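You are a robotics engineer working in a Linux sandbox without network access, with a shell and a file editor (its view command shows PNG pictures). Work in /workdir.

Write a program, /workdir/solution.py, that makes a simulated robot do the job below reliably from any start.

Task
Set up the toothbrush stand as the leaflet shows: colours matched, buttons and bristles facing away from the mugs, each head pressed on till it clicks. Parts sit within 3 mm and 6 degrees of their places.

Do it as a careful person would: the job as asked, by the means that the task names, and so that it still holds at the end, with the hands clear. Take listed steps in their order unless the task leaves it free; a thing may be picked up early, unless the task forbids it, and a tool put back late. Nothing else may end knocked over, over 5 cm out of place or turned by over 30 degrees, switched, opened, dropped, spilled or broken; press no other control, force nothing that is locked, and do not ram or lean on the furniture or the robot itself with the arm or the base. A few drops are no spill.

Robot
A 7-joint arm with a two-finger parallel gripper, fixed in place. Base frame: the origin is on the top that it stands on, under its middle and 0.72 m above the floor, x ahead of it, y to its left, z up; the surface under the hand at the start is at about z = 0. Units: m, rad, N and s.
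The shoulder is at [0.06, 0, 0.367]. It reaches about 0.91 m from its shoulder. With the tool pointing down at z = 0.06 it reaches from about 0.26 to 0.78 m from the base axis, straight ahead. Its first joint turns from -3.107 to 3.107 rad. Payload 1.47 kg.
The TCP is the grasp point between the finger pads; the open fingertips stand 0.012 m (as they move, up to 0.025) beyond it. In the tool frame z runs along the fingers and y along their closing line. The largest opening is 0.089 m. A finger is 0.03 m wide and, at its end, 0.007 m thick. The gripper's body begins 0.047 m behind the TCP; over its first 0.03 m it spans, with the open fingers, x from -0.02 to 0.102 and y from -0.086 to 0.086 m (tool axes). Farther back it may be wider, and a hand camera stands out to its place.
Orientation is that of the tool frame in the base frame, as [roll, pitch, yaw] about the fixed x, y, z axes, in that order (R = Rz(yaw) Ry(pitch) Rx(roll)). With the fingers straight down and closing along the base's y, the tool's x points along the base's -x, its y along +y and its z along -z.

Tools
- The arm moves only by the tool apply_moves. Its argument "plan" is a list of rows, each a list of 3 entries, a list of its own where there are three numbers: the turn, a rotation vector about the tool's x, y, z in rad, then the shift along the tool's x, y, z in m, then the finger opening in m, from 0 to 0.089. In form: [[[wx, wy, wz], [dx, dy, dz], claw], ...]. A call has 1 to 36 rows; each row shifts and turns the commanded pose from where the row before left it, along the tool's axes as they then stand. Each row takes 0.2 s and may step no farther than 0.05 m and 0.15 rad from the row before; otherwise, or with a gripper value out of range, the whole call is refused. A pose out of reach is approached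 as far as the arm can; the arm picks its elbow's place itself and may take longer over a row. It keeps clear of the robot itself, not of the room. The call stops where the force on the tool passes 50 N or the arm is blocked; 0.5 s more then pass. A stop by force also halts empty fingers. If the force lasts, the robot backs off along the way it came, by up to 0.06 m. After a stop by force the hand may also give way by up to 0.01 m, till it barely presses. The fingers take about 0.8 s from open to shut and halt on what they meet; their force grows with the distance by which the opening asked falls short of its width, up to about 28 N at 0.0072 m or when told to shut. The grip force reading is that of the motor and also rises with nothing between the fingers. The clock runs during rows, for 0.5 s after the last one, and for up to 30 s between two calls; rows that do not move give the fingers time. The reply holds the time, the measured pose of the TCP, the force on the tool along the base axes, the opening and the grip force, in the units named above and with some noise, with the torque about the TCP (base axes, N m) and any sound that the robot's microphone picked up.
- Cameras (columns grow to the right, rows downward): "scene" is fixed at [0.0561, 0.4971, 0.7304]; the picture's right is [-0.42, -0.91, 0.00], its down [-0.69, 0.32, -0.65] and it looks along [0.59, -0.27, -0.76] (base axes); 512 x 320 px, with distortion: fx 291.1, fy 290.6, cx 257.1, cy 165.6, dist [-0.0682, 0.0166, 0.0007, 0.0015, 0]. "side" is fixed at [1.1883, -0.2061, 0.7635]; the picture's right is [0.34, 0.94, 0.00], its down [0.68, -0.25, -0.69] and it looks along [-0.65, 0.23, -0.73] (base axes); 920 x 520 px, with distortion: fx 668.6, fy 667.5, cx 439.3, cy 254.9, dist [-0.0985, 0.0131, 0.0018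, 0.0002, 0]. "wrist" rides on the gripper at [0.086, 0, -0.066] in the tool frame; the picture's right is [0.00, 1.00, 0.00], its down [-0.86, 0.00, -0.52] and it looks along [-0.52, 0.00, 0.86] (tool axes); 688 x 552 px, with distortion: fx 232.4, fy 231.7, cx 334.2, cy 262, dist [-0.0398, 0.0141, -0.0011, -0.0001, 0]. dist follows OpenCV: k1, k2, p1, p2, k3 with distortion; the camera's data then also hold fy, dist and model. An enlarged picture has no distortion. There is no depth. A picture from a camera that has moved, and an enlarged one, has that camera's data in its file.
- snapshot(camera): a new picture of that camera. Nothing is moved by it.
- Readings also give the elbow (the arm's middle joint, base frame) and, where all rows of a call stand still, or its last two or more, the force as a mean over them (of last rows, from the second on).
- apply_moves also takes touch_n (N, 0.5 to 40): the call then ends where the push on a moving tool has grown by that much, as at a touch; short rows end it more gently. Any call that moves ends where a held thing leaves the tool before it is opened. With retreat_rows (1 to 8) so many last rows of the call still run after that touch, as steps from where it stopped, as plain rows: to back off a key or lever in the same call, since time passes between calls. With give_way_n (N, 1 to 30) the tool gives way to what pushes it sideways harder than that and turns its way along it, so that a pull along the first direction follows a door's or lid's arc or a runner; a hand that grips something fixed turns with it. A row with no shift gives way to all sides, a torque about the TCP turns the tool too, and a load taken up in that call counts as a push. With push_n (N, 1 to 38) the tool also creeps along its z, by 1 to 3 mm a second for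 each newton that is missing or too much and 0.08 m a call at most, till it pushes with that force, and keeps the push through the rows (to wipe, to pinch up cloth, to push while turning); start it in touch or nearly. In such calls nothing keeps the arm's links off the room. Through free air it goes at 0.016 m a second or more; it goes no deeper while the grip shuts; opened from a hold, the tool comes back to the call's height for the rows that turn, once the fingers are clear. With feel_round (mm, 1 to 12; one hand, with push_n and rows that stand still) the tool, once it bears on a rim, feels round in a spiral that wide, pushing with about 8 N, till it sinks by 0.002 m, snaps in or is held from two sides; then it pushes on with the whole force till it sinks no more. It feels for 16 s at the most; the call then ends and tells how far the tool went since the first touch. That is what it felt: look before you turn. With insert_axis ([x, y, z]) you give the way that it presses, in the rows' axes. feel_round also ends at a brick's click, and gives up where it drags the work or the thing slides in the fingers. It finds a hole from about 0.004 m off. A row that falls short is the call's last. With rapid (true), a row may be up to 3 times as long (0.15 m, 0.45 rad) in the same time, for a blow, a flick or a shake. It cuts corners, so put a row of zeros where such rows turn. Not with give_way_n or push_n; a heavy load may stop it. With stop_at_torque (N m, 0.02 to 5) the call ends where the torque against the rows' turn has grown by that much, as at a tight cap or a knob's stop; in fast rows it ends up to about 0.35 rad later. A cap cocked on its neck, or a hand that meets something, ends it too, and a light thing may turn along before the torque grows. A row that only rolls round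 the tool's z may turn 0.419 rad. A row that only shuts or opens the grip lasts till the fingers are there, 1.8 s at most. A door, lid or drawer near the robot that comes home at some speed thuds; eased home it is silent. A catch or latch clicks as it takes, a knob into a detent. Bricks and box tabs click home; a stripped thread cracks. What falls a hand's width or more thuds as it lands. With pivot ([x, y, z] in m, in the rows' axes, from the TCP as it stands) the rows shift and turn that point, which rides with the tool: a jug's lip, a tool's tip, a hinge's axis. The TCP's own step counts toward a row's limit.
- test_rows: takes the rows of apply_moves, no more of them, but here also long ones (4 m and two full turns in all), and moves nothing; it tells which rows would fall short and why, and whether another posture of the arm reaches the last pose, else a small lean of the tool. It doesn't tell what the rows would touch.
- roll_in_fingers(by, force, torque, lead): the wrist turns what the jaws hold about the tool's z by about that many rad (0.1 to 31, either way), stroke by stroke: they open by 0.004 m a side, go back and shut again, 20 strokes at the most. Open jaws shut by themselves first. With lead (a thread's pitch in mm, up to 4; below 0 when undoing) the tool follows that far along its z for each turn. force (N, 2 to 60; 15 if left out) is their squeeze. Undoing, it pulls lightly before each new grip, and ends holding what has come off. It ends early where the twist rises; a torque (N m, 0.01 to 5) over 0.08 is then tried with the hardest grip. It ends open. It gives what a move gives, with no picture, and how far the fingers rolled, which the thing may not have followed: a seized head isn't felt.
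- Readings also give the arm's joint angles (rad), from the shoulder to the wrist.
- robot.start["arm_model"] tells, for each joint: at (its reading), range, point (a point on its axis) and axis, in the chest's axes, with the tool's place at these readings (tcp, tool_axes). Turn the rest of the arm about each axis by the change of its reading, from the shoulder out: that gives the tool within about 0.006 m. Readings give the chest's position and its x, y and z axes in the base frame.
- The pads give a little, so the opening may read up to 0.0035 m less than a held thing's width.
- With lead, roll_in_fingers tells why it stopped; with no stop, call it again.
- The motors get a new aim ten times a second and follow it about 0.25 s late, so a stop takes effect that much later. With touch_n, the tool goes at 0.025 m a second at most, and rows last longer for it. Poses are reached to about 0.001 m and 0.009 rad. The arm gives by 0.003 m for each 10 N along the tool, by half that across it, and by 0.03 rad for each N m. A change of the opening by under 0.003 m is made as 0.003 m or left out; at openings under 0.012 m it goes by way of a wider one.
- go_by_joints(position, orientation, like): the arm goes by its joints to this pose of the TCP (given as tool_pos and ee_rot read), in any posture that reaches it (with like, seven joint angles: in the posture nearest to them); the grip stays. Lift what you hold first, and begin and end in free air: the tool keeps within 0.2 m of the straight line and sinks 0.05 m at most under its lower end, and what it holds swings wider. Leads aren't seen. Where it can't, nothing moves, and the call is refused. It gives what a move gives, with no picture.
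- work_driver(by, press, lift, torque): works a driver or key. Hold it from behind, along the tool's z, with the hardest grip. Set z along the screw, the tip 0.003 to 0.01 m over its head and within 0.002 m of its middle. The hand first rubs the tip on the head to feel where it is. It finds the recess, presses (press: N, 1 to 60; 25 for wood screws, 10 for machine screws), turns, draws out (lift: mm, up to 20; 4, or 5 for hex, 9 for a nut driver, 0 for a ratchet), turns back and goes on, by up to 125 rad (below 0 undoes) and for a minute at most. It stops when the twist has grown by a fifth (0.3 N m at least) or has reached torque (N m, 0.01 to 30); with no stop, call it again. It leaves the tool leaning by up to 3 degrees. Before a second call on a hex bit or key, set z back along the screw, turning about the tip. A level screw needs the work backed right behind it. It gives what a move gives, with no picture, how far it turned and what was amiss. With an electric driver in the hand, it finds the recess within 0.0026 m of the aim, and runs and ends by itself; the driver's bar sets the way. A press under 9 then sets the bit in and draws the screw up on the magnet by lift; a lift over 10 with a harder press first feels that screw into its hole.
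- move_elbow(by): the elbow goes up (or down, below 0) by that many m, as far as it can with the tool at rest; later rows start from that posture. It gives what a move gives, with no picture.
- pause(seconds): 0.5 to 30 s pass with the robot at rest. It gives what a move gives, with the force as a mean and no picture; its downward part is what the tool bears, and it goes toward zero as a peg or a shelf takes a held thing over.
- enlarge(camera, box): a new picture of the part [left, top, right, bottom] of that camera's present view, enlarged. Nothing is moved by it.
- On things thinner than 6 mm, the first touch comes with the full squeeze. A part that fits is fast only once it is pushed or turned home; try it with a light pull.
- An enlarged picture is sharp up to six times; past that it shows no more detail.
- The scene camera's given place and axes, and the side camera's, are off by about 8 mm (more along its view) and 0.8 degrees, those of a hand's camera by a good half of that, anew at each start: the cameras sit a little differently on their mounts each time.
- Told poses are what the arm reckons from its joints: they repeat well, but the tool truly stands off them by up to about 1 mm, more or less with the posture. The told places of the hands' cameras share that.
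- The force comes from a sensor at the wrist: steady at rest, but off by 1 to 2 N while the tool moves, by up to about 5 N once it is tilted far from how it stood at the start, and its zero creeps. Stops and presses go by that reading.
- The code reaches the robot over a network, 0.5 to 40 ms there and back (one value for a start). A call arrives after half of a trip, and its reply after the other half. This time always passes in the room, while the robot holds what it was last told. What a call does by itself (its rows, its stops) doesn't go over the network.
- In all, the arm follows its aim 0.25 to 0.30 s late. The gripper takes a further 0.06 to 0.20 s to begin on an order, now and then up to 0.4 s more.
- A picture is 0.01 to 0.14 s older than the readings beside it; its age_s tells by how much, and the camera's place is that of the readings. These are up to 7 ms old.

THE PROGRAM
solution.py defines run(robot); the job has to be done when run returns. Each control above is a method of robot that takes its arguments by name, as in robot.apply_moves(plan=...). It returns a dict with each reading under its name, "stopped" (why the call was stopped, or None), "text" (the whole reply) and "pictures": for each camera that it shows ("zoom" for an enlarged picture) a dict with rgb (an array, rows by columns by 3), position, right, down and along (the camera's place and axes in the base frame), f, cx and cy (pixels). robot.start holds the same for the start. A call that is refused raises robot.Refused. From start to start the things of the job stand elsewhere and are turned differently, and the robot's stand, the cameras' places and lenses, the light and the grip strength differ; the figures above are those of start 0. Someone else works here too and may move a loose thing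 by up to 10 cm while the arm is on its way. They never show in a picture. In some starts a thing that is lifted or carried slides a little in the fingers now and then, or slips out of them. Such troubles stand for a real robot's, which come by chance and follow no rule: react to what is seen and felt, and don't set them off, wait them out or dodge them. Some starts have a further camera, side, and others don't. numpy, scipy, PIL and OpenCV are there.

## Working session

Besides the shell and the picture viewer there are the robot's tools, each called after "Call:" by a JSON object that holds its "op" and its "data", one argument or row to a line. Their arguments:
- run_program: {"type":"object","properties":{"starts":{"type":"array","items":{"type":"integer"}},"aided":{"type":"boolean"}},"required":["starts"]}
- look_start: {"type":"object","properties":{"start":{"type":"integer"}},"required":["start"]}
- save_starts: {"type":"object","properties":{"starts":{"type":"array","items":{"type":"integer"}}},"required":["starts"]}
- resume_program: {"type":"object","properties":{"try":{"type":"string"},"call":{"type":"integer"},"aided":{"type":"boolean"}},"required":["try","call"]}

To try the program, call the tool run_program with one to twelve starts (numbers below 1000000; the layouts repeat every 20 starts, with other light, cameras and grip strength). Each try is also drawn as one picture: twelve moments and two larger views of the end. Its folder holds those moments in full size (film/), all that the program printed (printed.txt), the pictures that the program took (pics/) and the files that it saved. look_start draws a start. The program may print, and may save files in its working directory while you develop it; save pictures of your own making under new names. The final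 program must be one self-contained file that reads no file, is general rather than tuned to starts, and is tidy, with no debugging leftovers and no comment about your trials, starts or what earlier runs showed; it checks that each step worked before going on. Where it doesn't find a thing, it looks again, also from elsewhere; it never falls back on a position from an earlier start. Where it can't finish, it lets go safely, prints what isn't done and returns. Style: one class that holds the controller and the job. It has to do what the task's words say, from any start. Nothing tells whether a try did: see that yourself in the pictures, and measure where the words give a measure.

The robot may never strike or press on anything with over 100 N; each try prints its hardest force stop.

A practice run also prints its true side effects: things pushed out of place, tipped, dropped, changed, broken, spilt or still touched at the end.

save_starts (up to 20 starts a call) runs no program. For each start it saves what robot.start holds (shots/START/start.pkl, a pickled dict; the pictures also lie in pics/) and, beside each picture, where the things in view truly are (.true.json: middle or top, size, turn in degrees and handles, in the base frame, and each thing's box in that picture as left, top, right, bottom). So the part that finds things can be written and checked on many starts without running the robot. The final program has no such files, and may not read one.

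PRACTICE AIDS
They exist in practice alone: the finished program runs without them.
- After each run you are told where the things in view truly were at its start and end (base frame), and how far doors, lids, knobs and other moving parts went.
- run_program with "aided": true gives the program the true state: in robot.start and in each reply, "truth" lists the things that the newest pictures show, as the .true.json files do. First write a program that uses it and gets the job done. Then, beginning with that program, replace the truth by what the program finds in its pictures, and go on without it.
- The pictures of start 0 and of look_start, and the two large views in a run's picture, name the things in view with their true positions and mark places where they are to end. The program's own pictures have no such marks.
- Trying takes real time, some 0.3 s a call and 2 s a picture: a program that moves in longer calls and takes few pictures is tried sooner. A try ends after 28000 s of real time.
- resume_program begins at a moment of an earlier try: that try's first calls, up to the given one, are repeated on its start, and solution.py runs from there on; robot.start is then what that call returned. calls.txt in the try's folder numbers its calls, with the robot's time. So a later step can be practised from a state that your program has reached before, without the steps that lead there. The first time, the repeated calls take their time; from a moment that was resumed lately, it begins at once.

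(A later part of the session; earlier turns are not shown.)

```bash
cd /workdir && cat src/a_shapes.py src/b_vision.py
```

```text
"""Set up the toothbrush stand in the leaflet's order: mugs, toothpaste, handles, rings, heads.

Every part is a few convex solids whose outlines are fitted to the pictures of the hand camera.
A part's frame has its origin in the middle of its foot and z up; buttons and bristles face -y.
The stand's frame has x along the row, toward the toothpaste, and y toward the mugs.
"""
from contextlib import suppress
from functools import lru_cache
from itertools import permutations, product
from types import SimpleNamespace

import cv2
import numpy as np
from scipy.spatial import ConvexHull, cKDTree
from scipy.spatial.transform import Rotation

MM = 0.001
DEG = np.pi / 180
UP = np.array([0.0, 0.0, 1.0])
OPEN = 0.089
TRIES = 11
ASKEW = 4.7 * DEG

COLOURS = ("blue", "pink", "green", "yellow")
ORDER = ("mug", "tube", "handle", "ring", "head")
# Hue from and to (degrees), least saturation, and least saturation under a sheen, after white balance.
HUES = {"blue": (200, 240, 0.30, 0.12), "pink": (318, 368, 0.22, 0.10), "green": (75, 140, 0.28, 0.12),
        "yellow": (36, 64, 0.50, 0.17), "teal": (148, 198, 0.28, 0.12)}

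PLATE = 18 * MM
ROW = (-105 * MM, -35 * MM, 35 * MM, 105 * MM)
PAD_Y = 65 * MM
CUP = (163 * MM, 58 * MM)
SHOULDER, NECK, SHAFT = 122 * MM, 132 * MM, 151 * MM
HEIGHT = {"mug": 72 * MM, "tube": 120 * MM, "handle": SHAFT, "ring": 10 * MM, "head": 76 * MM}
# The turn about its axis after which a part looks the same again.
PERIOD = {"mug": 15 * DEG, "tube": np.pi, "handle": 2 * np.pi, "ring": 15 * DEG, "head": 2 * np.pi}
ROUND = ("mug", "ring")


def frame(axes=None, origin=(0, 0, 0)):
    pose = np.eye(4)
    if axes is not None:
        pose[:3, :3] = axes
    pose[:3, 3] = origin
    return pose


def turn(vector):
    return cv2.Rodrigues(np.asarray(vector, float))[0]


def turn_between(a, b):
    """Rotation vector, in the outer axes, that takes pose a to pose b."""
    return Rotation.from_matrix(b[:3, :3] @ a[:3, :3].T).as_rotvec()


def is_near(a, b, shift, angle):
    return np.linalg.norm(a[:3, 3] - b[:3, 3]) < shift and np.linalg.norm(turn_between(a, b)) < angle


def upright(x, y, z, yaw=0.0):
    return frame(turn(UP * yaw), (x, y, z))


def shifted(pose, by):
    return frame(pose[:3, :3], pose[:3, 3] + by)


def raised(pose, by):
    return shifted(pose, UP * by)


def leaning(pose, angle):
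    """The pose tipped about its origin toward every side."""
    return [pose @ frame(turn(turn(UP * side * DEG) @ [angle, 0, 0])) for side in range(0, 360, 30)]


def twisted(pose, twist, about):
    """The pose after a shift and a turn (six numbers) in the frame `about`."""
    return about @ frame(turn(twist[3:]), twist[:3]) @ inverse(about) @ pose


def inverse(pose):
    return frame(pose[:3, :3].T, -pose[:3, :3].T @ pose[:3, 3])


def carry(pose, points):
    return np.asarray(points) @ pose[:3, :3].T + pose[:3, 3]


def wrap(angle, period=2 * np.pi):
    return (angle + period / 2) % period - period / 2


def yaw_of(pose):
    return np.arctan2(pose[1, 0] - pose[0, 1], pose[0, 0] + pose[1, 1])


def tilt_of(pose):
    return np.arccos(np.clip(pose[2, 2], -1, 1))


def heading_of(tool):
    return np.arctan2(tool[1, 1], tool[0, 1]) - np.pi / 2


def pointing(heading, lean):
    """Tool axes with the camera looking toward `heading` and the fingers swung that way by `lean`."""
    return turn(UP * heading) @ np.diag([-1.0, 1.0, -1.0]) @ turn([0, -lean, 0])


def solid(paint, points_mm, traced=True):
    points = np.asarray(points_mm, float) * MM
    hull = ConvexHull(points)
    middle = (points.min(0) + points.max(0)) / 2
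    return SimpleNamespace(paint=paint, traced=traced and paint != "red", points=points[hull.vertices],
                           faces=points[hull.simplices], planes=np.unique(hull.equations.round(7), axis=0),
                           middle=middle, radius=np.linalg.norm(points - middle, axis=1).max())


def oval(half_x, half_y, z, at=(0, 0), count=32):
    angle = np.arange(count) * 2 * np.pi / count
    return np.c_[at[0] + half_x * np.cos(angle), at[1] + half_y * np.sin(angle), np.full(count, z)]


def lathe(paint, *profile, at=(0, 0), traced=True):
    return solid(paint, np.vstack([oval(r, r, z, at) for r, z in profile]), traced)


def block(paint, xs, ys, zs, traced=True):
    return solid(paint, list(product(xs, ys, zs)), traced)


def rounded_block(paint, xs, ys, zs, radius):
    ball = np.array([p for p in product((-1, 0, 1), repeat=3) if any(p)], float)
    ball *= radius / np.linalg.norm(ball, axis=1, keepdims=True)
    corners = product(*[(low + radius, high - radius) for low, high in (xs, ys, zs)])
    return solid(paint, np.vstack([ball + corner for corner in corners]))


def tube_part(paint, *heights):
    return solid(paint, np.vstack([oval(13.1 + 0.074 * z, 0.6 + 14.3 * max(0, 1 - ((z - 20) / 93) ** 2.15), z)
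                                   for z in heights]))


@lru_cache(maxsize=None)
def shape_of(kind, colour):
    """The solids of a part, in millimetres; the stand's colour is that of its four places."""
    if kind == "mug":
        return [lathe(colour, (28.35, 0), (24.5, 70), (22.5, 72))]
    if kind == "ring":
        return [lathe(colour, (9.2, 0), (9.8, 0.6), (9.8, 9.4), (9.2, 10))]
    if kind == "tube":
        return [lathe("teal", (15.1, 0), (15.1, 20)), tube_part("white", 20, 34), tube_part("red", 34, 39),
                tube_part("teal", 39, 48, 57.5), tube_part("white", 57.5, 72, 86, 100, 113),
                tube_part("white", 113, 119.8), tube_part("dark", 119.8, 120)]
    if kind == "handle":
        rim = oval(5.2, 8.7, 0)
        rim[:, 2] = -np.sqrt(13.7 ** 2 - rim[:, 0] ** 2)
        button = np.vstack([rim, oval(4.8, 8.05, -14)])[:, [0, 2, 1]] + [0, 0, 78]
        return [lathe("white", (12.7, 0), (13.6, 1), (13.6, 26)),
                lathe(colour, (13.65, 26), (13.65, 58)),
                lathe("white", (13.6, 58), (13.6, 88), (10.8, 121), (10, 122)),
                lathe("white", (5.1, 122), (5.1, 131.4), (4.5, 132)),
                lathe("steel", (3, 132), (3, 149.5), (1.8, 151)),
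                solid(colour, button)]
    if kind == "head":
        return [lathe("white", (6.8, 0), (7.25, 0.5), (7.25, 18), (3.8, 40)),
                lathe("white", (3.8, 40), (3.4, 53)),
                rounded_block("white", (-5.9, 5.9), (-2.5, 2.85), (52, 76), 2.3),
                block("white", (-4.1, 4.1), (-11.1, -2.5), (54.4, 63.3)),
                block("teal", (-4.1, 4.1), (-11.1, -2.5), (63.3, 66.4)),
                block("white", (-4.1, 4.1), (-11.1, -2.5), (66.4, 74.5))]
    solids = [block("white", (-145, 189), (-25, 101), (-18, 0), traced=False),
              lathe("white", (19.5, 0), (19.5, 14), at=np.divide(CUP, MM), traced=False)]
    for x, paint in zip(np.divide(ROW, MM), colour):
        solids.append(lathe(paint, (23.65, 0), (22.25, 7.2), at=(x, PAD_Y / MM)))
        solids.append(lathe(paint, (17.9, 0), (17.9, 21.4), (17.2, 22.1), at=(x, 0)))
    return solids


def squashed(shape, across, share):
    """The solids pressed together to this share of their size along the direction `across`."""
    scale = np.eye(3) - (1 - share) * np.outer(across, across)
    return [solid(body.paint, body.points @ scale / MM) for body in shape]


def fingertip(opening):
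    """How far the fingertips stand beyond the TCP; they swing on links as they close."""
    return np.sqrt(0.055 ** 2 - (opening / 2 - 0.009) ** 2) - 0.030


@lru_cache(maxsize=None)
def hand_shape(opening):
    """The solids of the gripper in the tool frame, the two pads first."""
    tip, half = fingertip(opening) / MM, opening / 2 / MM
    pad = [*product((-13, 13), (0, 7), (1,)), *product((-15, 15), (0, 8), (-3,)), *product((-15, 15), (0, 10), (-37,))]
    knuckle = [*product((-14, 14), (4, 14), (-16,)), *product((-14, 14), (4, 27), (-46,)),
               *product((-15, 15), (10, 41), (-62,))]
    link = [*product((-15, 15), (10, 41), (-62,)), *product((-15, 15), (30 - half, 55 - half), (-95 - tip,))]
    fingers = [solid("hand", (np.array(points) + [0, half, tip]) * [1, side, 1])
               for points in (pad, knuckle, link) for side in (-1, 1)]
    return fingers + [solid("hand", [*product((-20, 20), (-36, 36), (-45,)), *product((-21, 21), (-54, 54), (-60,)),
                                     *product((-38, 38), (-45, 45), (-150,))]),
                      block("hand", (-57, -30), (-22, 22), (-130, -81))]


CAMERA_BODY = [solid("hand", [(x, y, z) for x, z in ((74, -71), (94, -59), (108, -82), (88, -94)) for y in (-18, 18)]),
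               solid("hand", [*product((20,), (-6, 6), (-125, -105)), *product((75,), (-6, 6), (-92, -72))])]


def spread_over(solids, gap):
    """Points spread over the solids' surfaces."""
    points = []
    for face in np.concatenate([body.faces for body in solids]):
        count = int(np.ptp(face, axis=0).max() / gap) + 1
        a, b = np.triu_indices(count + 1)
        points.append(np.c_[a, b - a, count - b] @ face / count)
    points = np.vstack(points)
    points = points[np.argsort(-np.hypot(points[:, 0], points[:, 1]) - points[:, 2])]
    return points[np.unique((points // gap).astype(int), axis=0, return_index=True)[1]]


@lru_cache(maxsize=None)
def skin_of(kind, colour):
    return spread_over(shape_of(kind, colour), (8 if kind == "stand" else 4) * MM)


@lru_cache(maxsize=None)
def hand_skin(opening):
    return spread_over(hand_shape(opening) + CAMERA_BODY, 8 * MM)


def skin(thing, pose=None):
    return carry(thing.pose if pose is None else pose, skin_of(thing.kind, thing.colour))


def distance_to(solids, points):
    """A lower bound of the least distance from the points to the solids."""
    least = np.inf
    for body in solids:
        near = points[np.linalg.norm(points - body.middle, axis=1) < body.radius + 0.05]
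        if len(near):
            least = min(least, (near @ body.planes[:, :3].T + body.planes[:, 3]).max(1).min())
    return least


def lowest(solids, pose):
    return min(carry(pose, body.points)[:, 2].min() for body in solids)


def new_thing(kind, colour, pose=None):
    return SimpleNamespace(kind=kind, colour=colour, pose=pose, shape=shape_of(kind, colour),
                           name=f"{colour} {kind}" if colour in COLOURS else kind, seat=None,
                           done=False, clicked=False, tries=0, failed=[])


def tipped(thing, tilt):
    """The part's pose after it is swung about its middle to this tilt."""
    hinge, half = np.cross(thing.pose[:3, 2], UP) + [1e-9, 0, 0], UP * HEIGHT[thing.kind] / 2
    axes = turn(hinge / np.linalg.norm(hinge) * (tilt_of(thing.pose) - tilt)) @ thing.pose[:3, :3]
    return frame(axes, carry(thing.pose, half) - axes @ half)


def is_lying(thing):
    return tilt_of(thing.pose) > 35 * DEG


def white_of(rgb):
    """The colour cast of a picture, from its bright and nearly grey pixels."""
    pixels = rgb[::3, ::3].reshape(-1, 3).astype(float) + 1
    pixels = pixels[pixels.max(1) < 252]
    pixels = pixels[pixels.mean(1) >= np.median(pixels.mean(1))]
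    shares = pixels / pixels.mean(1, keepdims=True)
    tinge = np.ptp(shares / np.median(shares, axis=0), axis=1)
    return np.median(shares[tinge <= max(0.2, tinge.min())], axis=0)


def make_view(picture, white):
    """A picture without distortion or colour cast, with its camera's told pose."""
    focal = np.array([picture["f"], picture.get("fy", picture["f"])], float)
    centre = np.array([picture["cx"], picture["cy"]], float)
    rgb = picture["rgb"]
    if picture.get("dist") is not None:
        matrix = np.array([[focal[0], 0, centre[0]], [0, focal[1], centre[1]], [0, 0, 1]])
        rgb = cv2.undistort(rgb, matrix, np.array(picture["dist"], float))
    image = cv2.GaussianBlur(np.minimum(rgb / (255 * white), 1 / white.max()).astype(np.float32), (0, 0), 0.8)
    hue, saturation, value = cv2.split(cv2.cvtColor(image, cv2.COLOR_RGB2HSV))
    masks, tints = {}, {}
    for paint, (low, high, least, faint) in HUES.items():
        in_hue = ((hue - low) % 360 < high - low) & (value > 0.1)
        masks[paint], tints[paint] = in_hue & (saturation > least), in_hue & (saturation > faint)
    masks["white"] = masks["steel"] = (saturation < 0.16) & (value > 0.27)
    tints["white"] = tints["steel"] = saturation * value < 0.16 * np.maximum(value, 0.3)
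    masks["dark"], tints["dark"] = value < 0.3, tints["white"] & (value < 0.45)
    axes = Rotation.from_matrix(np.array([picture[k] for k in ("right", "down", "along")]).T).as_matrix()
    told = frame(axes, picture["position"])
    return SimpleNamespace(told=told, pose=told, focal=focal, centre=centre, masks=masks, tints=tints, hand=[],
                           size=np.array(rgb.shape[1::-1]), lab=cv2.cvtColor(image, cv2.COLOR_RGB2Lab))


def depth_in(view, points):
    return (points - view.pose[:3, 3]) @ view.pose[:3, 2]


def project(view, points):
    local = (points - view.pose[:3, 3]) @ view.pose[:3, :3]
    return local[..., :2] / np.maximum(local[..., 2:], MM) * view.focal + view.centre


def rays_of(view, pixels):
    return np.c_[(pixels - view.centre) / view.focal, np.ones(len(pixels))] @ view.pose[:3, :3].T


def in_frame(view, pixels, margin=0):
    return ((pixels >= margin) & (pixels <= view.size - 1 - margin)).all(-1)


def painted(view, paint, pixels, faintly=False):
    index = np.clip(np.rint(pixels), 0, view.size - 1).astype(int)
    return (view.tints if faintly else view.masks)[paint][index[..., 1], index[..., 0]]


def first_hits(view, pixels, things):
    """For each pixel the thing, the solid and the paint that its ray meets first (-1, -1, "" for none)."""
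    rays = rays_of(view, pixels)
    rays /= np.linalg.norm(rays, axis=1, keepdims=True)
    nearest = np.full(len(rays), np.inf)
    which, piece, paint = np.full(len(rays), -1), np.full(len(rays), -1), np.full(len(rays), "", "U8")
    for i, thing in enumerate(things):
        eye, local = carry(inverse(thing.pose), view.pose[:3, 3]), rays @ thing.pose[:3, :3]
        for j, body in enumerate(thing.shape):
            to = body.middle - eye
            near = np.flatnonzero(to @ to - (local @ to) ** 2 < body.radius ** 2)
            if not len(near):
                continue
            slope = local[near] @ body.planes[:, :3].T
            slope[slope == 0] = 1e-12
            reach = -(body.planes[:, :3] @ eye + body.planes[:, 3]) / slope
            enter = np.where(slope < 0, reach, -np.inf).max(1)
            hit = (enter > 0) & (enter < np.where(slope > 0, reach, np.inf).min(1)) & (enter < nearest[near])
            near = near[hit]
            nearest[near], which[near], piece[near], paint[near] = enter[hit], i, j, body.paint
    return which, piece, paint


def outline(view, thing, others=(), count=60):
    """Points on the thing's visible outlines and colour borders, with outward normals in the picture."""
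    points, normals, owner = [np.empty((0, 3))], [np.empty((0, 2))], []
    for j, body in enumerate(thing.shape):
        corners = carry(thing.pose, body.points)
        if not body.traced or depth_in(view, corners).min() < 10 * MM:
            continue
        pixels = project(view, corners)
        a = cv2.convexHull(pixels.astype(np.float32), returnPoints=False)[:, 0]
        b = np.roll(a, -1)
        sides = pixels[b] - pixels[a]
        lengths = np.linalg.norm(sides, axis=1) + 1e-9
        ends = np.cumsum(lengths)
        gap = max(2.0, ends[-1] / count)
        along = np.arange(gap / 2, ends[-1], gap)
        k = np.searchsorted(ends, along)
        back = ((ends[k] - along) / lengths[k])[:, None]
        points.append(corners[a[k]] * back + corners[b[k]] * (1 - back))
        normals.append(sides[k, ::-1] * [1, -1] / lengths[k, None])
        owner += [j] * len(k)
    points, normals, owner = np.vstack(points), np.vstack(normals), np.array(owner, int)
    pixels = project(view, points)
    which, piece, paint = first_hits(view, np.vstack([pixels - 1.5 * normals, pixels + 1.5 * normals]),
                                     [thing, *view.hand, *others])
    inner, outer = slice(len(pixels)), slice(len(pixels), None)
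    keep = (in_frame(view, pixels, 4) & (which[inner] == 0) & (piece[inner] == owner) & (paint[outer] != "hand")
            & ((paint[inner] != paint[outer]) | ((which[outer] > 0) & (paint[inner] == "white"))))
    return SimpleNamespace(points=points[keep], pixels=pixels[keep], normals=normals[keep],
                           paint=paint[inner][keep], piece=owner[keep])


def tally(views, thing, others=(), slack=1.2 * MM):
    """For each solid: how many outline points show its paint inside and not outside, and how many were tried."""
    hits, counts = np.zeros(len(thing.shape)), np.zeros(len(thing.shape))
    for view in views:
        line = outline(view, thing, others, count=40)
        step = np.maximum(1.5, slack * view.focal[0] / depth_in(view, line.points))[:, None] * line.normals
        for paint in set(line.paint) - {"steel"}:
            own = line.paint == paint
            good = (painted(view, paint, (line.pixels - step)[own], faintly=paint != "white")
                    & ~painted(view, paint, (line.pixels + step)[own]))
            np.add.at(hits, line.piece[own], good)
            np.add.at(counts, line.piece[own], 1)
    return hits, counts


def likeness(views, thing, others=()):
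    """From 0 to 1: how well the thing's outlines match the pictures."""
    hits, counts = tally(views, thing, others)
    weights = np.array([1.0 if body.paint in HUES else 0.4 for body in thing.shape]) * np.minimum(counts, 12)
    return float(weights @ (hits / np.maximum(counts, 1)) / max(weights.sum(), 12))


def is_gone(view, thing, others):
    """Whether the picture shows most of the thing's place, and other colours there than the thing's."""
    points = skin(thing)
    if depth_in(view, points).min() < 30 * MM:
        return False
    pixels = project(view, points[::len(points) // 150 + 1])
    which, _, paints = first_hits(view, pixels, [thing, *view.hand, *others])
    seen = (which == 0) & in_frame(view, pixels, 12)
    for margin in ((-18, 18), (18, 18)):
        seen &= first_hits(view, pixels + margin, view.hand)[0] < 0
    if seen.sum() < 0.6 * max((which >= 0).sum(), 20):
        return False
    shares = [painted(view, paint, pixels[seen & (paints == paint)], faintly=paint != "white").mean()
              for paint in set(paints[seen]) - {"red", "dark"} if (paints[seen] == paint).sum() > 15]
    return min(shares, default=1) < 0.25


def find_edges(view, line, reach):
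    """How far along each normal the picture's edge lies (pixels), and how much to trust it."""
    steps = np.arange(-np.ceil(reach) - 3, np.ceil(reach) + 3.1, 0.5)
    track = line.pixels[:, None] + line.normals[:, None] * steps[:, None]
    lab = cv2.remap(view.lab, track.astype(np.float32), None, cv2.INTER_LINEAR, borderMode=cv2.BORDER_REPLICATE)
    grey = np.isin(line.paint, ("white", "steel"))
    lab[np.isin(line.paint, list(HUES)), :, 0] *= 0.3
    slope = np.linalg.norm(lab[:, 2:] - lab[:, :-2], axis=2)
    inside, beyond = np.zeros((2, *track.shape[:2]), bool)
    for paint in set(line.paint):
        own = line.paint == paint
        inside[own] = painted(view, paint, track[own], faintly=True)
        beyond[own] = painted(view, paint, track[own], faintly=paint in ("white", "steel"))
    before, here, after = slope[:, 4:-6], slope[:, 5:-5], slope[:, 6:-4]
    fitting = inside[:, :-12] * np.where(beyond[:, 12:], np.where(grey, 0.5, 0.0)[:, None], 1.0)
    trust = (here >= before) * (here >= after) * fitting * np.minimum(here / 5, 1) ** 2
    steps = steps[6:-6]
    best = (np.arange(len(trust)), np.argmax(trust * here ** 0.25 / (1 + (steps / reach) ** 2), axis=1))
    bend = np.minimum(before[best] - 2 * here[best] + after[best], -1e-6)
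    return steps[best[1]] + 0.25 * (before[best] - after[best]) / bend, trust[best]


def support(views, thing, others=()):
    """From 0 to 1: how much of the thing's outline lies right on edges of the pictures."""
    marks = [np.zeros(10)]
    for view in views:
        line = outline(view, thing, others)
        if len(line.pixels):
            slack = max(1.0, 0.3 * MM * view.focal[0] / depth_in(view, line.points).mean())
            miss, trust = find_edges(view, line, 2 * slack)
            marks.append(np.minimum(2 * trust, 1) * np.exp(-0.5 * (miss / slack) ** 2))
    return float(np.concatenate(marks).mean())


def quality(views, thing, others=()):
    """From 0 to 2; about 1 and more where the thing is truly there."""
    return likeness(views, thing, others) + support(views, thing, others)


def pixel_rates(view, line, about):
    """How each outline point moves along its normal for a twist of the thing in the frame `about`."""
    local = carry(inverse(view.pose), line.points)
    scaled = line.normals * view.focal / local[:, 2:]
    rate = np.c_[scaled, -(scaled * local[:, :2]).sum(1) / local[:, 2]] @ view.pose[:3, :3].T @ about[:3, :3]
    return np.c_[rate, np.cross(carry(inverse(about), line.points), rate)]


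def solve_edges(rates, misses, trust, spread, drift, sigma):
    """The robust least-squares step, with the drift so far held back by the spreads `sigma`."""
    step = np.zeros(len(sigma))
    for widen in (4, 2, 1, 1):
        weights = 0.5 * trust / (1 + ((misses - rates @ step) / (widen * spread)) ** 2) ** 2
        normal = rates.T @ (rates * weights[:, None]) + np.diag(sigma ** -2.0)
        step = np.linalg.solve(normal, rates.T @ (weights * misses) - drift / sigma ** 2)
    return step


def fit(views, thing, sigma, others=(), about=None, reach=4 * MM):
    """Move the thing's outlines onto the pictures' edges; `sigma` is its freedom in the frame `about`."""
    first, sigma = thing.pose, np.maximum(sigma, 1e-6)
    about = first if about is None else about
    drift = np.zeros(6)
    for share in (1, 0.7, 0.45, 0.3, 0.15, 0.1):
        parts = []
        for view in views:
            line = outline(view, thing, others)
            if len(line.pixels):
                span = max(2.5, share * reach * view.focal[0] / depth_in(view, line.points).mean())
                parts.append((pixel_rates(view, line, about @ frame(None, drift[:3])),
                              *find_edges(view, line, span), np.full(len(line.pixels), max(1.0, span / 3))))
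        if not parts:
            break
        drift += solve_edges(*map(np.concatenate, zip(*parts)), drift, sigma)
        thing.pose = twisted(first, drift, about)
    return quality(views, thing, others)
```

```bash
cd /workdir && cat src/c_search.py src/d_arm.py
```

```text
# Where a part must (+1) and must not (-1) show a paint ("own": its colour): millimetres along its
# axis, toward the camera and to both sides.
PROBES = {
    "mug": [("own", 1, 36, 0, 0), ("own", 1, 8, 26, 0), ("own", 1, 36, 0, 20), ("own", 1, 66, -15, 0),
            ("own", -1, 36, 0, 34), ("own", -1, 78, -28, 0), ("own", -1, -5, 32, 0)],
    "ring": [("own", 1, 7, 9, 0), ("own", 1, 9, 0, 7.5), ("own", 1, 9, -7.5, 0),
             ("own", -1, 7, 0, 15), ("own", -1, 13, -13, 0), ("own", -1, -3, 13, 0)],
    "handle": [("own", 1, 42, 13.5, 0), ("own", 1, 42, 10, 8), ("white", 1, 12, 13.5, 0), ("white", 1, 105, 12, 0),
               ("own", -1, 42, 0, 19), ("own", -1, 12, 13.5, 0)],
    "tube": [("teal", 1, 10, 15, 0), ("teal", 1, 10, 11, 9), ("teal", 1, 48, 14, 0), ("white", 1, 105, 0, 0),
             ("teal", -1, 10, 0, 21), ("teal", -1, -6, 18, 0)],
    "head": [("thin", 1, 10, 2, 0), ("white", 1, 2, 4, 0), ("white", 1, 26, 0, 0), ("white", 1, 70, 0, 0),
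             ("white", -1, 8, 0, 12), ("white", -1, 36, 0, 12), ("white", -1, -3, 11, 0)]}
# The ways that a fallen part's axis may point.
ANY_AXIS = [UP] + [turn(UP * yaw * DEG) @ turn([tilt * DEG, 0, 0]) @ UP
                   for tilt in (20, 55, 75, 90, 105, 125) for yaw in range(0, 360, 30 if tilt == 20 else 12)]


def unexplained(view, things, paints):
    """The picture with masks that leave out what these things account for of these paints."""
    masks = {paint: mask.astype(np.uint8) for paint, mask in view.masks.items()}
    for thing in things:
        for body in thing.shape:
            corners = carry(thing.pose, body.points)
            if body.paint in paints and depth_in(view, corners).min() > 10 * MM:
                hull = cv2.convexHull(project(view, corners).astype(np.int32))
                cv2.fillConvexPoly(masks[body.paint], hull, 0)
                cv2.polylines(masks[body.paint], [hull], True, 0, 2)
    masks["thin"] = cv2.morphologyEx(masks["white"], cv2.MORPH_TOPHAT, np.ones((23, 23), np.uint8))
    return SimpleNamespace(**{**vars(view), "masks": {paint: mask > 0 for paint, mask in masks.items()}})


def probes_of(thing):
    return [(thing.colour if paint == "own" else paint, sign, z * MM, front * MM, way * side * MM)
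            for paint, sign, z, front, side in PROBES[thing.kind] for way in ((1, -1) if side else (1,))]


def votes_for(views, paint, points):
    """For each point that has this paint in two pictures or more, about the share of those that show it so."""
    votes, seen = np.zeros((2, len(points)))
    for view in views:
        pixels = project(view, points)
        inside = in_frame(view, pixels)
        votes += painted(view, paint, pixels) & inside
        seen += inside
    return votes / (seen + 1) * (votes > 1)


def probe_scores(views, thing, feet, axis):
    """How well the part would match the pictures with its foot at each of `feet` and this axis."""
    probes = probes_of(thing)
    signs = np.array([probe[1] for probe in probes])
    weights = np.where(signs > 0, 1 / (signs > 0).sum(), -1 / (signs < 0).sum())
    total, count = np.zeros(len(feet)), np.zeros(len(feet))
    for view in views:
        front = view.pose[:3, 3] - feet
        end = np.sign(front @ axis)[:, None]
        front -= np.outer(front @ axis, axis)
        front /= np.linalg.norm(front, axis=1, keepdims=True) + 1e-9
        side = np.cross(axis, front)
        pixels = [project(view, feet + z * axis + f * front * (1 if 0 < z < HEIGHT[thing.kind] else end) + s * side)
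                  for _, _, z, f, s in probes]
        score = np.maximum(weights @ [painted(view, probe[0], at) for probe, at in zip(probes, pixels)], 0)
        seen = in_frame(view, np.array(pixels)).all(0)
        total += seen * score ** 2
        count += seen * np.where(score > 0, 1, 0.3)
    return total / (count + 1)


def peaks(scores, points, apart, count):
    found, scores = [], scores.copy()
    while len(found) < count and len(scores) and scores.max() > 0.1:
        found.append(int(scores.argmax()))
        scores[np.linalg.norm(points - points[found[-1]], axis=1) < apart] = 0
    return found


def guesses_for(views, thing, marks, axes, count):
    """The likeliest poses of a part with one of these axes and its first probe at one of the marks."""
    paint, _, height, _, _ = probes_of(thing)[0]
    votes = votes_for(views, paint, marks)
    marks, votes = marks[votes > 0.35], votes[votes > 0.35]
    marks = marks[np.argsort(-votes - np.random.default_rng(0).uniform(0, 0.35, len(votes)))[:500000 // len(axes)]]
    ends = np.vstack([np.c_[marks - height * axis, marks + (HEIGHT[thing.kind] - height) * axis] for axis in axes])
    scores = np.concatenate([probe_scores(views, thing, marks - height * axis, axis) for axis in axes])
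    scores[ends[:, [2, 5]].min(1) < -5 * MM] = 0
    return [frame(Rotation.align_vectors([axes[k // len(marks)]], [UP])[0].as_matrix(), ends[k, :3])
            for k in peaks(scores, ends, 0.016 + HEIGHT[thing.kind] / 8, count)]


def best_spin(views, thing, others):
    """Turn a part that has a front about its axis to where it matches best."""
    if thing.kind in ROUND:
        return
    first, scores = thing.pose, []
    spins = np.arange(0, PERIOD[thing.kind] - DEG, 10 * DEG)
    for spin in spins:
        thing.pose = first @ upright(0, 0, 0, spin)
        scores.append(tally(views, thing, others, slack=0.8 * MM)[0].sum())
    scores = np.array(scores)
    thing.pose = first @ upright(0, 0, 0, spins[np.argmax(2 * scores + np.roll(scores, 1) + np.roll(scores, -1))])


def fit_freely(views, thing, sigma, others):
    """Fit a part whose turn about its axis is unknown."""
    fit(views, thing, sigma * [1, 1, 1, 1, 1, 0], others)
    best_spin(views, thing, others)
    return fit(views, thing, sigma * [1, 1, 1, 1, 1, thing.kind not in ROUND], others)


def find_stand(view, height):
    """The best match for the stand in one picture: its score, pose and order of colours."""
    spots = []
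    for colour in COLOURS:
        _, _, stats, middles = cv2.connectedComponentsWithStats(view.masks[colour].astype(np.uint8))
        rays = rays_of(view, middles[1:])
        depth = (height + 7 * MM - view.pose[2, 3]) / np.minimum(rays[:, 2], -1e-3)
        area = stats[1:, cv2.CC_STAT_AREA] * (depth / view.focal[0]) ** 2
        pads = (area > 4e-4) & (area < 6e-3) & (depth < 2)
        spots += list((view.pose[:3, 3] + rays * depth[:, None])[pads])
    marks = [[(x, PAD_Y, 7 * MM), (x - 14 * MM, PAD_Y, 7 * MM), (x + 14 * MM, PAD_Y, 7 * MM),
              (x - 16 * MM, 0, 18 * MM), (x + 16 * MM, 0, 18 * MM)] for x in ROW]
    blanks = [(x + 35 * MM, y, 0) for x in ROW for y in (PAD_Y / 2, 90 * MM)]
    best = (0.0, None, None)
    for a, b in permutations(spots, 2):
        gap = np.linalg.norm(b - a) / (ROW[1] - ROW[0])
        places = round(gap)
        if not 1 <= places <= 3 or abs(gap - places) > 0.2:
            continue
        for first in range(4 - places):
            pose = upright(*(a + b)[:2] / 2, height, np.arctan2(*(b - a)[1::-1]))
            pose = pose @ frame(None, (-(ROW[first] + ROW[first + places]) / 2, -PAD_Y, 0))
            pixels = project(view, carry(pose, marks))
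            shown = {c: (painted(view, c, pixels) & in_frame(view, pixels)).mean(1) for c in COLOURS}
            order = max(permutations(COLOURS), key=lambda o: sum(shown[c][i] for i, c in enumerate(o)))
            score = (0.8 * np.mean([shown[c][i] for i, c in enumerate(order)])
                     + 0.2 * painted(view, "white", project(view, carry(pose, blanks))).mean())
            if score > best[0]:
                best = (score, pose, order)
    return best


def triangulate(first, second):
    """Points in space from the features that two pictures share."""
    finder = cv2.SIFT_create(contrastThreshold=0.02)
    (keys_a, marks_a), (keys_b, marks_b) = (finder.detectAndCompute((view.lab[..., 0] * 2.55).astype(np.uint8), None)
                                            for view in (first, second))
    if min(len(keys_a), len(keys_b)) < 2:
        return np.empty((0, 3))
    pairs = np.array([(keys_a[a.queryIdx].pt, keys_b[a.trainIdx].pt)
                      for a, b in cv2.BFMatcher().knnMatch(marks_a, marks_b, k=2)
                      if a.distance < 0.7 * b.distance]).reshape(-1, 2, 2)
    along_a, along_b = rays_of(first, pairs[:, 0]), rays_of(second, pairs[:, 1])
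    across = np.cross(along_a, along_b)
    depth = (np.cross(second.pose[:3, 3] - first.pose[:3, 3], along_b) * across).sum(1) / ((across ** 2).sum(1) + 1e-12)
    points = first.pose[:3, 3] + along_a * depth[:, None]
    return points[(depth > 0.05) & (depth < 1) & (np.linalg.norm(project(second, points) - pairs[:, 1], axis=1) < 1.2)]


def sheet_through(points):
    """Points over the whole of the flat, upright sheet that most of these lie on: the leaflet."""
    if len(points) < 8:
        return np.empty((0, 3))
    trios = points[np.random.default_rng(0).integers(len(points), size=(300, 3))]
    normals = np.cross(trios[:, 1] - trios[:, 0], trios[:, 2] - trios[:, 0])
    gaps = np.einsum("ijk,ik->ij", points - trios[:, :1], normals)
    points = points[max(abs(gaps) < 6 * MM * np.linalg.norm(normals, axis=1, keepdims=True), key=np.sum)]
    if len(points) < 8 or np.ptp(points[:, 2]) < 0.04:
        return np.empty((0, 3))
    middle = points.mean(0)
    normal = np.linalg.svd(points - middle, full_matrices=False)[2][2]
    if abs(normal[2]) > 0.7:
        return np.empty((0, 3))
    across = np.cross(normal, UP) / np.linalg.norm(normal[:2])
    rise = np.cross(across, normal) / np.linalg.norm(normal[:2])
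    sides = (points - middle) @ across
    return np.array([middle + side * across + (z - middle[2]) * rise
                     for side in np.arange(sides.min() - 0.04, sides.max() + 0.05, 0.012)
                     for z in np.arange(0, points[:, 2].max() + 0.13, 0.012)])


# For each kind, in millimetres: width at the grip, height of the grip's middle and its distance from the fingertips.
GRIPS = {"mug": (52, 56, 12), "tube": (19, 74, 12), "handle": (27, 97, 10), "ring": (19.6, 6, 4), "head": (14.4, 16, 6)}
# For a part that lies: widths and heights at which it can be gripped.
LYING_GRIPS = {"mug": ((53, 42), (51, 56)), "tube": ((31, 16), (32, 34), (35, 55)), "ring": ((19.6, 5),),
               "handle": ((27, 30), (27, 60), (27, 85), (25, 105)), "head": ((14.4, 15), (13, 22))}
# How far a lying part rolls while it passes under the ends of the shut fingers.
ROLL = 20 * MM
# Which way the camera, in the stand's frame, best sees a part go into its seat.
VANTAGE = {"tube": np.pi, "handle": np.pi / 2, "ring": np.pi / 2, "head": np.pi / 2}
# How far above its seat a part's foot first meets what takes it.
ENTRY = {"mug": 8 * MM, "tube": 14 * MM, "handle": 22 * MM, "ring": SHAFT - SHOULDER, "head": SHAFT - NECK}
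# How far above its seat a part is past all that can catch it; a head has a ledge in its bore that takes a push.
INSIDE = {"mug": 4 * MM, "tube": 7 * MM, "handle": 11 * MM, "ring": 22 * MM, "head": 9 * MM}
# How far a pose may be off, in shifts and turns: for a part on the mat, in its seat or fallen, and for the stand.
STANDING = np.array([5 * MM, 5 * MM, 0, 0, 0, 20 * DEG])
SEATED = np.array([0.7 * MM, 0.7 * MM, MM, 1.5 * DEG, 1.5 * DEG, 8 * DEG])
FALLEN = np.array([4 * MM, 4 * MM, 4 * MM, 8 * DEG, 8 * DEG, 20 * DEG])
STEADY = np.array([MM, MM, 0.6 * MM, 0.1 * DEG, 0.1 * DEG, 0.3 * DEG])
# The same for a held part, in millimetres and degrees along and about the tool's axes.
IN_HAND = {"mug": (1, 0.7, 3, 1.5, 3, 0), "tube": (1, 1, 2, 3, 3, 1), "handle": (1, 0.7, 3, 1.5, 3, 3),
           "ring": (1, 0.7, 2, 1, 2, 0), "head": (0.7, 0.7, 3, 1.5, 0.5, 0.5)}
# Places round the stand, in its frame, where a part that has rolled away is looked for.
OUTSKIRTS = ((-0.36, 0, 0), (0, -0.18, 0), (0.38, 0, 0), (0, 0.14, 0), (-0.3, 0.2, 0))
# Points on the slab that the arm is bolted to.
SLAB = np.mgrid[-0.07:0.131:0.01, -0.22:0.221:0.01, 0.105:0.11].reshape(3, -1).T
STILL = [[0.0] * 3, [0.0] * 3]
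CELL, CELLS = 5 * MM, 520


class Setback(Exception):
    """A step did not work out; a new look may mend it."""


def cells_of(points):
    return tuple(np.moveaxis(np.clip(points[..., :2] / CELL + CELLS / 2, 0, CELLS - 1).astype(int), -1, 0))


def poses_in_seat(kind, home):
    """The poses that a part may have in its seat: a tall one may lean, and a loose head stands higher."""
    if kind == "head":
        return [home, raised(home, 6 * MM), *leaning(raised(home, 13 * MM), 8 * DEG)]
    return [home] if kind in ROUND else [home, *leaning(home, 4 * DEG)]


def opened(width):
    """The opening with which the fingers go down round a part."""
    return min(width + 16 * MM, OPEN)


def pads_only(thing, grasp, width):
    """Whether nothing of the hand but its pads would touch the part; `grasp` is the tool's pose in its frame."""
    return distance_to(hand_shape(round(width, 3))[2:] + CAMERA_BODY, skin(thing, inverse(grasp))) > MM


@lru_cache(maxsize=None)
def upright_grasps(kind, colour):
    """The grasps on a part that stands, each with a cost for how awkward it is and the width that it holds."""
    width, height, depth = np.array(GRIPS[kind]) * MM
    headings = {"tube": (0, 180), "handle": range(30, 151, 10)}.get(kind, range(0, 360, 15))
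    found = []
    stances = [(lean, np.clip(-20 * MM * lean, -6 * MM, 6 * MM) * (kind == "ring"), 4 * lean ** 2)
               for lean in np.arange(-0.9, 0.71, 0.1)]
    stances += [(0, aside * MM, 4) for aside in (-9, -6, -3, 3, 6, 9) if kind == "ring"]
    for heading, (lean, aside, cost) in product(np.array(headings) * DEG, stances):
        level = max(height, 2 * MM + depth * np.cos(lean) + (13 * MM - abs(aside)) * abs(np.sin(lean)))
        grasp = frame(pointing(heading, lean), UP * level) @ frame(None, (aside, 0, depth - fingertip(width)))
        if pads_only(new_thing(kind, colour), grasp, width):
            found.append((cost + 0.3 * np.cos(heading) ** 2 * (kind in ("handle", "head")), grasp, width))
    return found


def lying_grasps(thing):
    """The same for a part that lies: the fingertips stay just above what it lies on."""
    floor, along, found = lowest(thing.shape, thing.pose), np.arctan2(*thing.pose[1::-1, 2]), []
    length = HEIGHT[thing.kind]
    stances = [(width, height, 0, 12 * MM, 0, 0) for width, height in np.array(LYING_GRIPS[thing.kind]) * MM]
    if thing.kind == "mug":
        # A shallow grip keeps off the stand's plate, and one that is rolled round the axis reaches farther.
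        stances += [(*stances[0][:3], 6 * MM, roll, 1 + 3 * abs(roll)) for roll in (-0.4, 0, 0.4)]
    if thing.kind in ("mug", "head"):
        stances.append((length, length / 2, np.pi / 2, 5 * MM, 0, 2))
    for (width, height, heading, depth, roll, cost), side, lean in product(stances, (0, np.pi),
                                                                           np.arange(-1.1, 0.81, 0.1)):
        corner = (np.clip(30 * MM * lean, -11 * MM, 11 * MM), 0, fingertip(width))
        tool = frame(pointing(along + heading + side, lean), -UP * depth) @ frame(None, np.negative(corner))
        tool = frame(turn(thing.pose[:3, 2] * roll), carry(thing.pose, UP * height)) @ tool
        pads = hand_shape(round(opened(width) if roll else width, 3))[:2]
        grasp = inverse(thing.pose) @ raised(tool, max(0, floor + 1.5 * MM - lowest(pads, tool)))
        if pads_only(thing, grasp, width):
            found.append((cost + lean ** 4 + tilt_of(grasp @ np.diag([1, -1, -1, 1])) ** 2 / 2, grasp, width))
    return found


def rolling_strokes(thing, way):
    """Tool poses with the ends of the shut fingers on a lying part, before and after they roll it along `way`."""
    found = []
    for (width, height), side, lean in product(np.array(LYING_GRIPS[thing.kind]) * MM, (0, np.pi),
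                                               np.arange(-0.6, 0.61, 0.1)):
        axes = pointing(np.arctan2(way[1], way[0]) + side, lean)
        face = axes[:, 0] * np.sign(axes[:, 0] @ way) * ROLL
        tool = frame(axes, carry(thing.pose, UP * height) - axes[:, 2] * (width / 2 + fingertip(0)) - face / 2)
        found.append((4 * lean ** 2 + abs(height / HEIGHT[thing.kind] - 0.4), tool, shifted(tool, face + way * ROLL)))
    return found


class ToothbrushStand:
    """The controller of the arm and its camera, and the job."""

    def __init__(self, robot):
        start, model = robot.start, robot.start["arm_model"]
        self.robot = robot
        self.read(start)
        self.grip = OPEN
        chest = frame(np.array(start["chest axes"]).T, start["chest position"])
        self.rest, self.limits = np.array(model["at"]), np.array(model["range"])
        self.pivots, self.axes = carry(chest, model["point"]), np.array(model["axis"]) @ chest[:3, :3].T
        self.axes /= np.linalg.norm(self.axes, axis=1, keepdims=True)
        self.rest_tool = chest @ frame(Rotation.from_matrix(np.array(model["tool_axes"]).T).as_matrix(), model["tcp"])
        self.white = white_of(start["pictures"]["wrist"]["rgb"])
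        self.lens = make_view(start["pictures"]["wrist"], self.white)
        self.mount = inverse(self.tool) @ self.lens.told
        self.correction = np.eye(4)
        self.mat = 8 * MM
        self.stand, self.surveyed, self.things = None, None, []
        self.clutter = self.floor = np.empty((0, 3))
        self.held, self.in_hand = None, None
        self.unloaded, self.mistaken = self.force, []
        self.doubtful = self.just_looked = False

    # Moving

    def read(self, reply):
        self.reply = reply
        self.tool = frame(Rotation.from_euler("xyz", reply["ee_rot"]).as_matrix(), reply["tool_pos"])
        self.opening, self.force = reply["gripper_width"], np.array(reply["ft_force"])

    def rows_through(self, poses, step):
        """Rows from where the tool is through these poses, none longer than `step`."""
        rows, here = [], self.tool
        for pose in poses:
            spin, shift = turn_between(here, pose), pose[:3, 3] - here[:3, 3]
            count = int(max(np.linalg.norm(shift) / step, np.linalg.norm(spin) / 0.14)) + 1
            for _ in range(count):
                rows.append([*(np.array([spin, shift]) @ here[:3, :3] / count).tolist(), self.grip])
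                here = frame(turn(spin / count) @ here[:3, :3], here[:3, 3] + shift / count)
        return rows

    def play(self, rows, **options):
        """Run the rows; True if a touch that was asked for ended them."""
        for first in range(0, len(rows), 36):
            self.read(self.robot.apply_moves(plan=rows[first:first + 36], **options))
            dbg_reply(self, rows, options)  #DBG
            stopped = self.reply["stopped"]
            if self.held and not self.holds():
                raise Setback(f"the {self.held.name} slipped out of the fingers")
            if stopped and "touch_n" not in options:
                raise Setback(f"the move was stopped: {stopped}")
            if stopped:
                return True
        return False

    def holds(self):
        return (self.reply["gripper_force"] > 3 and self.opening > 2 * MM
                and "left the tool" not in (self.reply["stopped"] or ""))

    def move(self, *poses, step=0.03, **options):
        return self.play(self.rows_through(poses, step) + [[*STILL, self.grip]], **options)

        self.grip = float(np.clip(opening, 0, OPEN))
        self.play([[*STILL, self.grip]] * 3)

    def azimuth(self, pose):
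        return np.arctan2(*(pose[:2, 3] - self.pivots[0, :2])[::-1])

    def wrist_turn(self, pose):
        """The turn of the hand from where its camera looks toward the robot: about the last joint's angle."""
        return wrap(self.azimuth(pose) - heading_of(pose) - np.pi)

    def postures(self, poses):
        """For each pose: the joint angles with the elbow up, the joints' places and the strain (inf: out of reach)."""
        poses = np.array(poses)
        joints = np.array([[self.azimuth(pose), 0.3, 0, 2.0, 0, 0.9, self.wrist_turn(pose)] for pose in poses])
        for _ in range(20):
            axes, origin = np.tile(np.eye(3), (len(poses), 1, 1)), np.zeros((len(poses), 3))
            places, hinges = [], []
            for i in range(7):
                places.append(axes @ self.pivots[i] + origin)
                hinges.append(axes @ self.axes[i])
                axes = axes @ Rotation.from_rotvec(np.outer(joints[:, i] - self.rest[i], self.axes[i])).as_matrix()
                origin = places[-1] - axes @ self.pivots[i]
            places, hinges = np.stack(places, 1), np.stack(hinges, 1)
            tcp = axes @ self.rest_tool[:3, 3] + origin
            spin = Rotation.from_matrix(poses[:, :3, :3] @ (axes @ self.rest_tool[:3, :3]).transpose(0, 2, 1))
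            miss = np.c_[poses[:, :3, 3] - tcp, 0.3 * spin.as_rotvec()]
            rates = np.concatenate([np.cross(hinges, tcp[:, None] - places), 0.3 * hinges], axis=2)
            rates[:, 2] = 0
            damped = rates.transpose(0, 2, 1) @ rates + 1e-4 * np.eye(6)
            step = (rates @ np.linalg.solve(damped, miss[..., None]))[..., 0]
            joints = np.clip(joints + step / np.maximum(1, abs(step).max(1, keepdims=True) / 0.5), *self.limits.T)
        places = np.concatenate([places, places[:, 5:6] + hinges[:, 5:6] * np.array([[0.035], [-0.035]])], axis=1)
        elbow, roll, pitch, last = joints[:, 3:].T
        room = np.array([(elbow - 0.62) / 0.5, (3.14 - elbow) / 0.2, (1.75 - abs(roll)) / 0.9, (pitch - 0.12) / 0.3,
                         (2.85 - abs(last)) / 0.7])
        strain = (np.clip(1 - room, 0, None) ** 2).sum(0)
        strain[(room.min(0) < 0) | (np.linalg.norm(miss, axis=1) > MM)] = np.inf
        return joints, places, strain

    # Keeping clear

    def others(self, *left_out):
        return [thing for thing in [self.stand, *self.things]
                if thing is not None and thing.pose is not None and not any(thing is out for out in left_out)]

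    def seated(self):
        return [thing for thing in self.things if thing.seat]

    def loose(self, *left_out):
        return [thing for thing in self.others(self.stand, *left_out) if not thing.seat]

    def obstacles(self, *left_out):
        return np.vstack([SLAB, self.clutter, *(skin(thing) for thing in self.others(self.held, *left_out))])

    @staticmethod
    def hand_room(pose, opening, points, floor):
        """The least distance between the hand at this pose and the points; the floor may come nearer."""
        solids = hand_shape(round(opening, 3)) + CAMERA_BODY
        near = points[abs(points - carry(pose, (0.02, 0, -0.06))).max(1) < 0.17]
        return min(distance_to(solids, carry(inverse(pose), near)), lowest(solids[2:], pose) - floor - 3 * MM,
                   10 * (lowest(solids[:2], pose) - floor))

    @staticmethod
    def arm_room(places, points):
        """The least distance between the arm's links and the points or the table."""
        least = places[:, 3:, 2].min() - 0.075
        points = points[points[:, 2] > least - 0.025]
        for joints in places if len(points) else ():
            for a, b in ((joints[1], joints[3]), (joints[3], joints[5]), (joints[5], joints[6]), joints[7:]):
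                share = np.clip((points - a) @ (b - a) / ((b - a) @ (b - a)), 0, 1)
                least = min(least, np.linalg.norm(points - a - np.outer(share, b - a), axis=1).min() - 0.055)
        return least

    def skyline(self, points):
        """For each cell of the table, the height of what stands on it or close by."""
        heights = np.full((CELLS, CELLS), self.mat, np.float32)
        np.maximum.at(heights, cells_of(points), points[:, 2])
        heights = cv2.dilate(heights, cv2.getStructuringElement(cv2.MORPH_ELLIPSE, (7, 7)))
        # Loose parts may have been moved, so the empty hand passes over the tallest of them.
        loose = [HEIGHT[thing.kind] for thing in self.things if not thing.seat and not self.held]
        return np.maximum(heights, self.mat + max(loose, default=0))

    def arc(self, goal):
        """Poses from the tool to the goal round the robot's base, with the last joint kept in its range."""
        start, base = self.tool, self.pivots[0] * [1, 1, 0]
        sweep = self.azimuth(goal) - self.azimuth(start)
        spin = sweep - (self.wrist_turn(goal) - self.wrist_turn(start))
        lean = turn_between(start, upright(0, 0, 0, -spin) @ goal)
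        near, far = start[:3, 3] - base, turn(-UP * sweep) @ (goal[:3, 3] - base)
        count = 3 * int(max(np.linalg.norm(goal[:3, 3] - start[:3, 3]) / 0.02, abs(spin) / 0.11,
                            np.linalg.norm(lean) / 0.08) + 3)
        shares = (1 - np.cos(np.linspace(0, np.pi, count + 1))) / 4 + np.linspace(0, 0.5, count + 1)
        return np.array([frame(turn(UP * spin * s) @ turn(lean * s) @ start[:3, :3],
                               base + turn(UP * sweep * s) @ (near + (far - near) * s)) for s in shares])

    def route(self, goal):
        """A clear way, within reach, to the goal or above it; it keeps a load low and over the mat."""
        arc, points = self.arc(goal), self.obstacles()
        skyline, body = self.skyline(points), hand_skin(round(max(self.opening, self.grip), 3))
        slide = np.zeros(len(body))
        if self.held:
            # A load may slide down in the fingers, so it passes higher over things than over the bare mat.
            load = skin(self.held, self.in_hand)[::3]
            body, slide = np.vstack([body, load]), np.r_[slide, [min(0.03, HEIGHT[self.held.kind] / 3)] * len(load)]
        body, ends = body @ arc[:, :3, :3].transpose(0, 2, 1), arc[[0, -1], 2, 3]
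        across, phase = np.cross(UP, goal[:3, 3] - self.tool[:3, 3]), np.linspace(0, np.pi, len(arc))
        across /= max(np.linalg.norm(across), 0.2)
        ways = []
        for bow, bend in product(np.arange(-0.15, 0.16, 0.05), (-0.04, 0, 0.04)):
            track = arc[:, :3, 3] + np.outer(bow * np.sin(phase) + bend * np.sin(2 * phase), across)
            under = skyline[cells_of(body + track[:, None])]
            level = np.maximum((under + slide * (under > self.mat + MM) - body[..., 2]).max(1) + 0.02, ends.min())
            level[[0, -1]] = np.maximum(level[[0, -1]], ends)
            level = np.minimum(np.maximum.accumulate(level), np.maximum.accumulate(level[::-1])[::-1])
            run = np.r_[0, np.cumsum(np.linalg.norm(np.diff(track[:, :2], axis=0), axis=1))]
            track[:, 2] = (level - 2 * np.maximum(abs(run[:, None] - run) - 0.015, 0)).max(1)
            off_mat = cKDTree(self.floor[:, :2]).query(track[:, :2])[0] if self.held else 0
            cost = np.gradient(run) @ (0.05 + track[:, 2] - ends.min() + 4 * np.maximum(off_mat - 0.02, 0))
            ways += [(cost + extra, track + UP * extra) for extra in (0, 0.06)]
        for _, track in sorted(ways, key=lambda way: way[0]):
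            path = [frame(pose[:3, :3], point) for pose, point in zip(arc[::3], track[::3])]
            _, places, strain = self.postures(path[2:])
            if np.isfinite(strain).all() and self.arm_room(places[::-2], points) > 4 * MM:
                return path
        return None

    def travel(self, goal):
        """Go to the goal, or as low above it as is surely clear; if need be, with the fingers straight down first."""
        path = self.route(goal)
        if path is None:
            dbg('detour')  #DBG
            halfway = self.pivots[0] * [1, 1, 0] + turn(UP * self.azimuth(goal)) @ [0.45, 0, 0.3]
            self.follow(self.route(frame(pointing(heading_of(goal), 0), halfway)))
            path = self.route(goal)
        self.follow(path)

    def follow(self, path):
        if path is None:
            raise Setback("no clear way for the hand")
        self.move(path[0], *path, step=0.035)
        self.raise_elbow()
        self.unloaded = self.force

    def raise_elbow(self):
        """The arm picks its own posture; bring the elbow back up to where the plans take it to be."""
        sag = self.postures([self.tool])[1][0, 3, 2] - self.reply["elbow"][2]
        if sag > 0.05:
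            dbg('elbow', sag)  #DBG
            with suppress(self.robot.Refused):
                self.read(self.robot.move_elbow(by=float(sag)))

    def unfold(self, goal):
        """Go up, then by the joints to the goal, with the elbow up and the last joint mid-range."""
        self.move(raised(self.tool, max(0, goal[2, 3] - self.tool[2, 3])))
        self.read(self.robot.go_by_joints(position=goal[:3, 3].tolist(), like=self.postures([goal])[0][0].tolist(),
                                          orientation=Rotation.from_matrix(goal[:3, :3]).as_euler("xyz").tolist()))
        self.move(goal)
```

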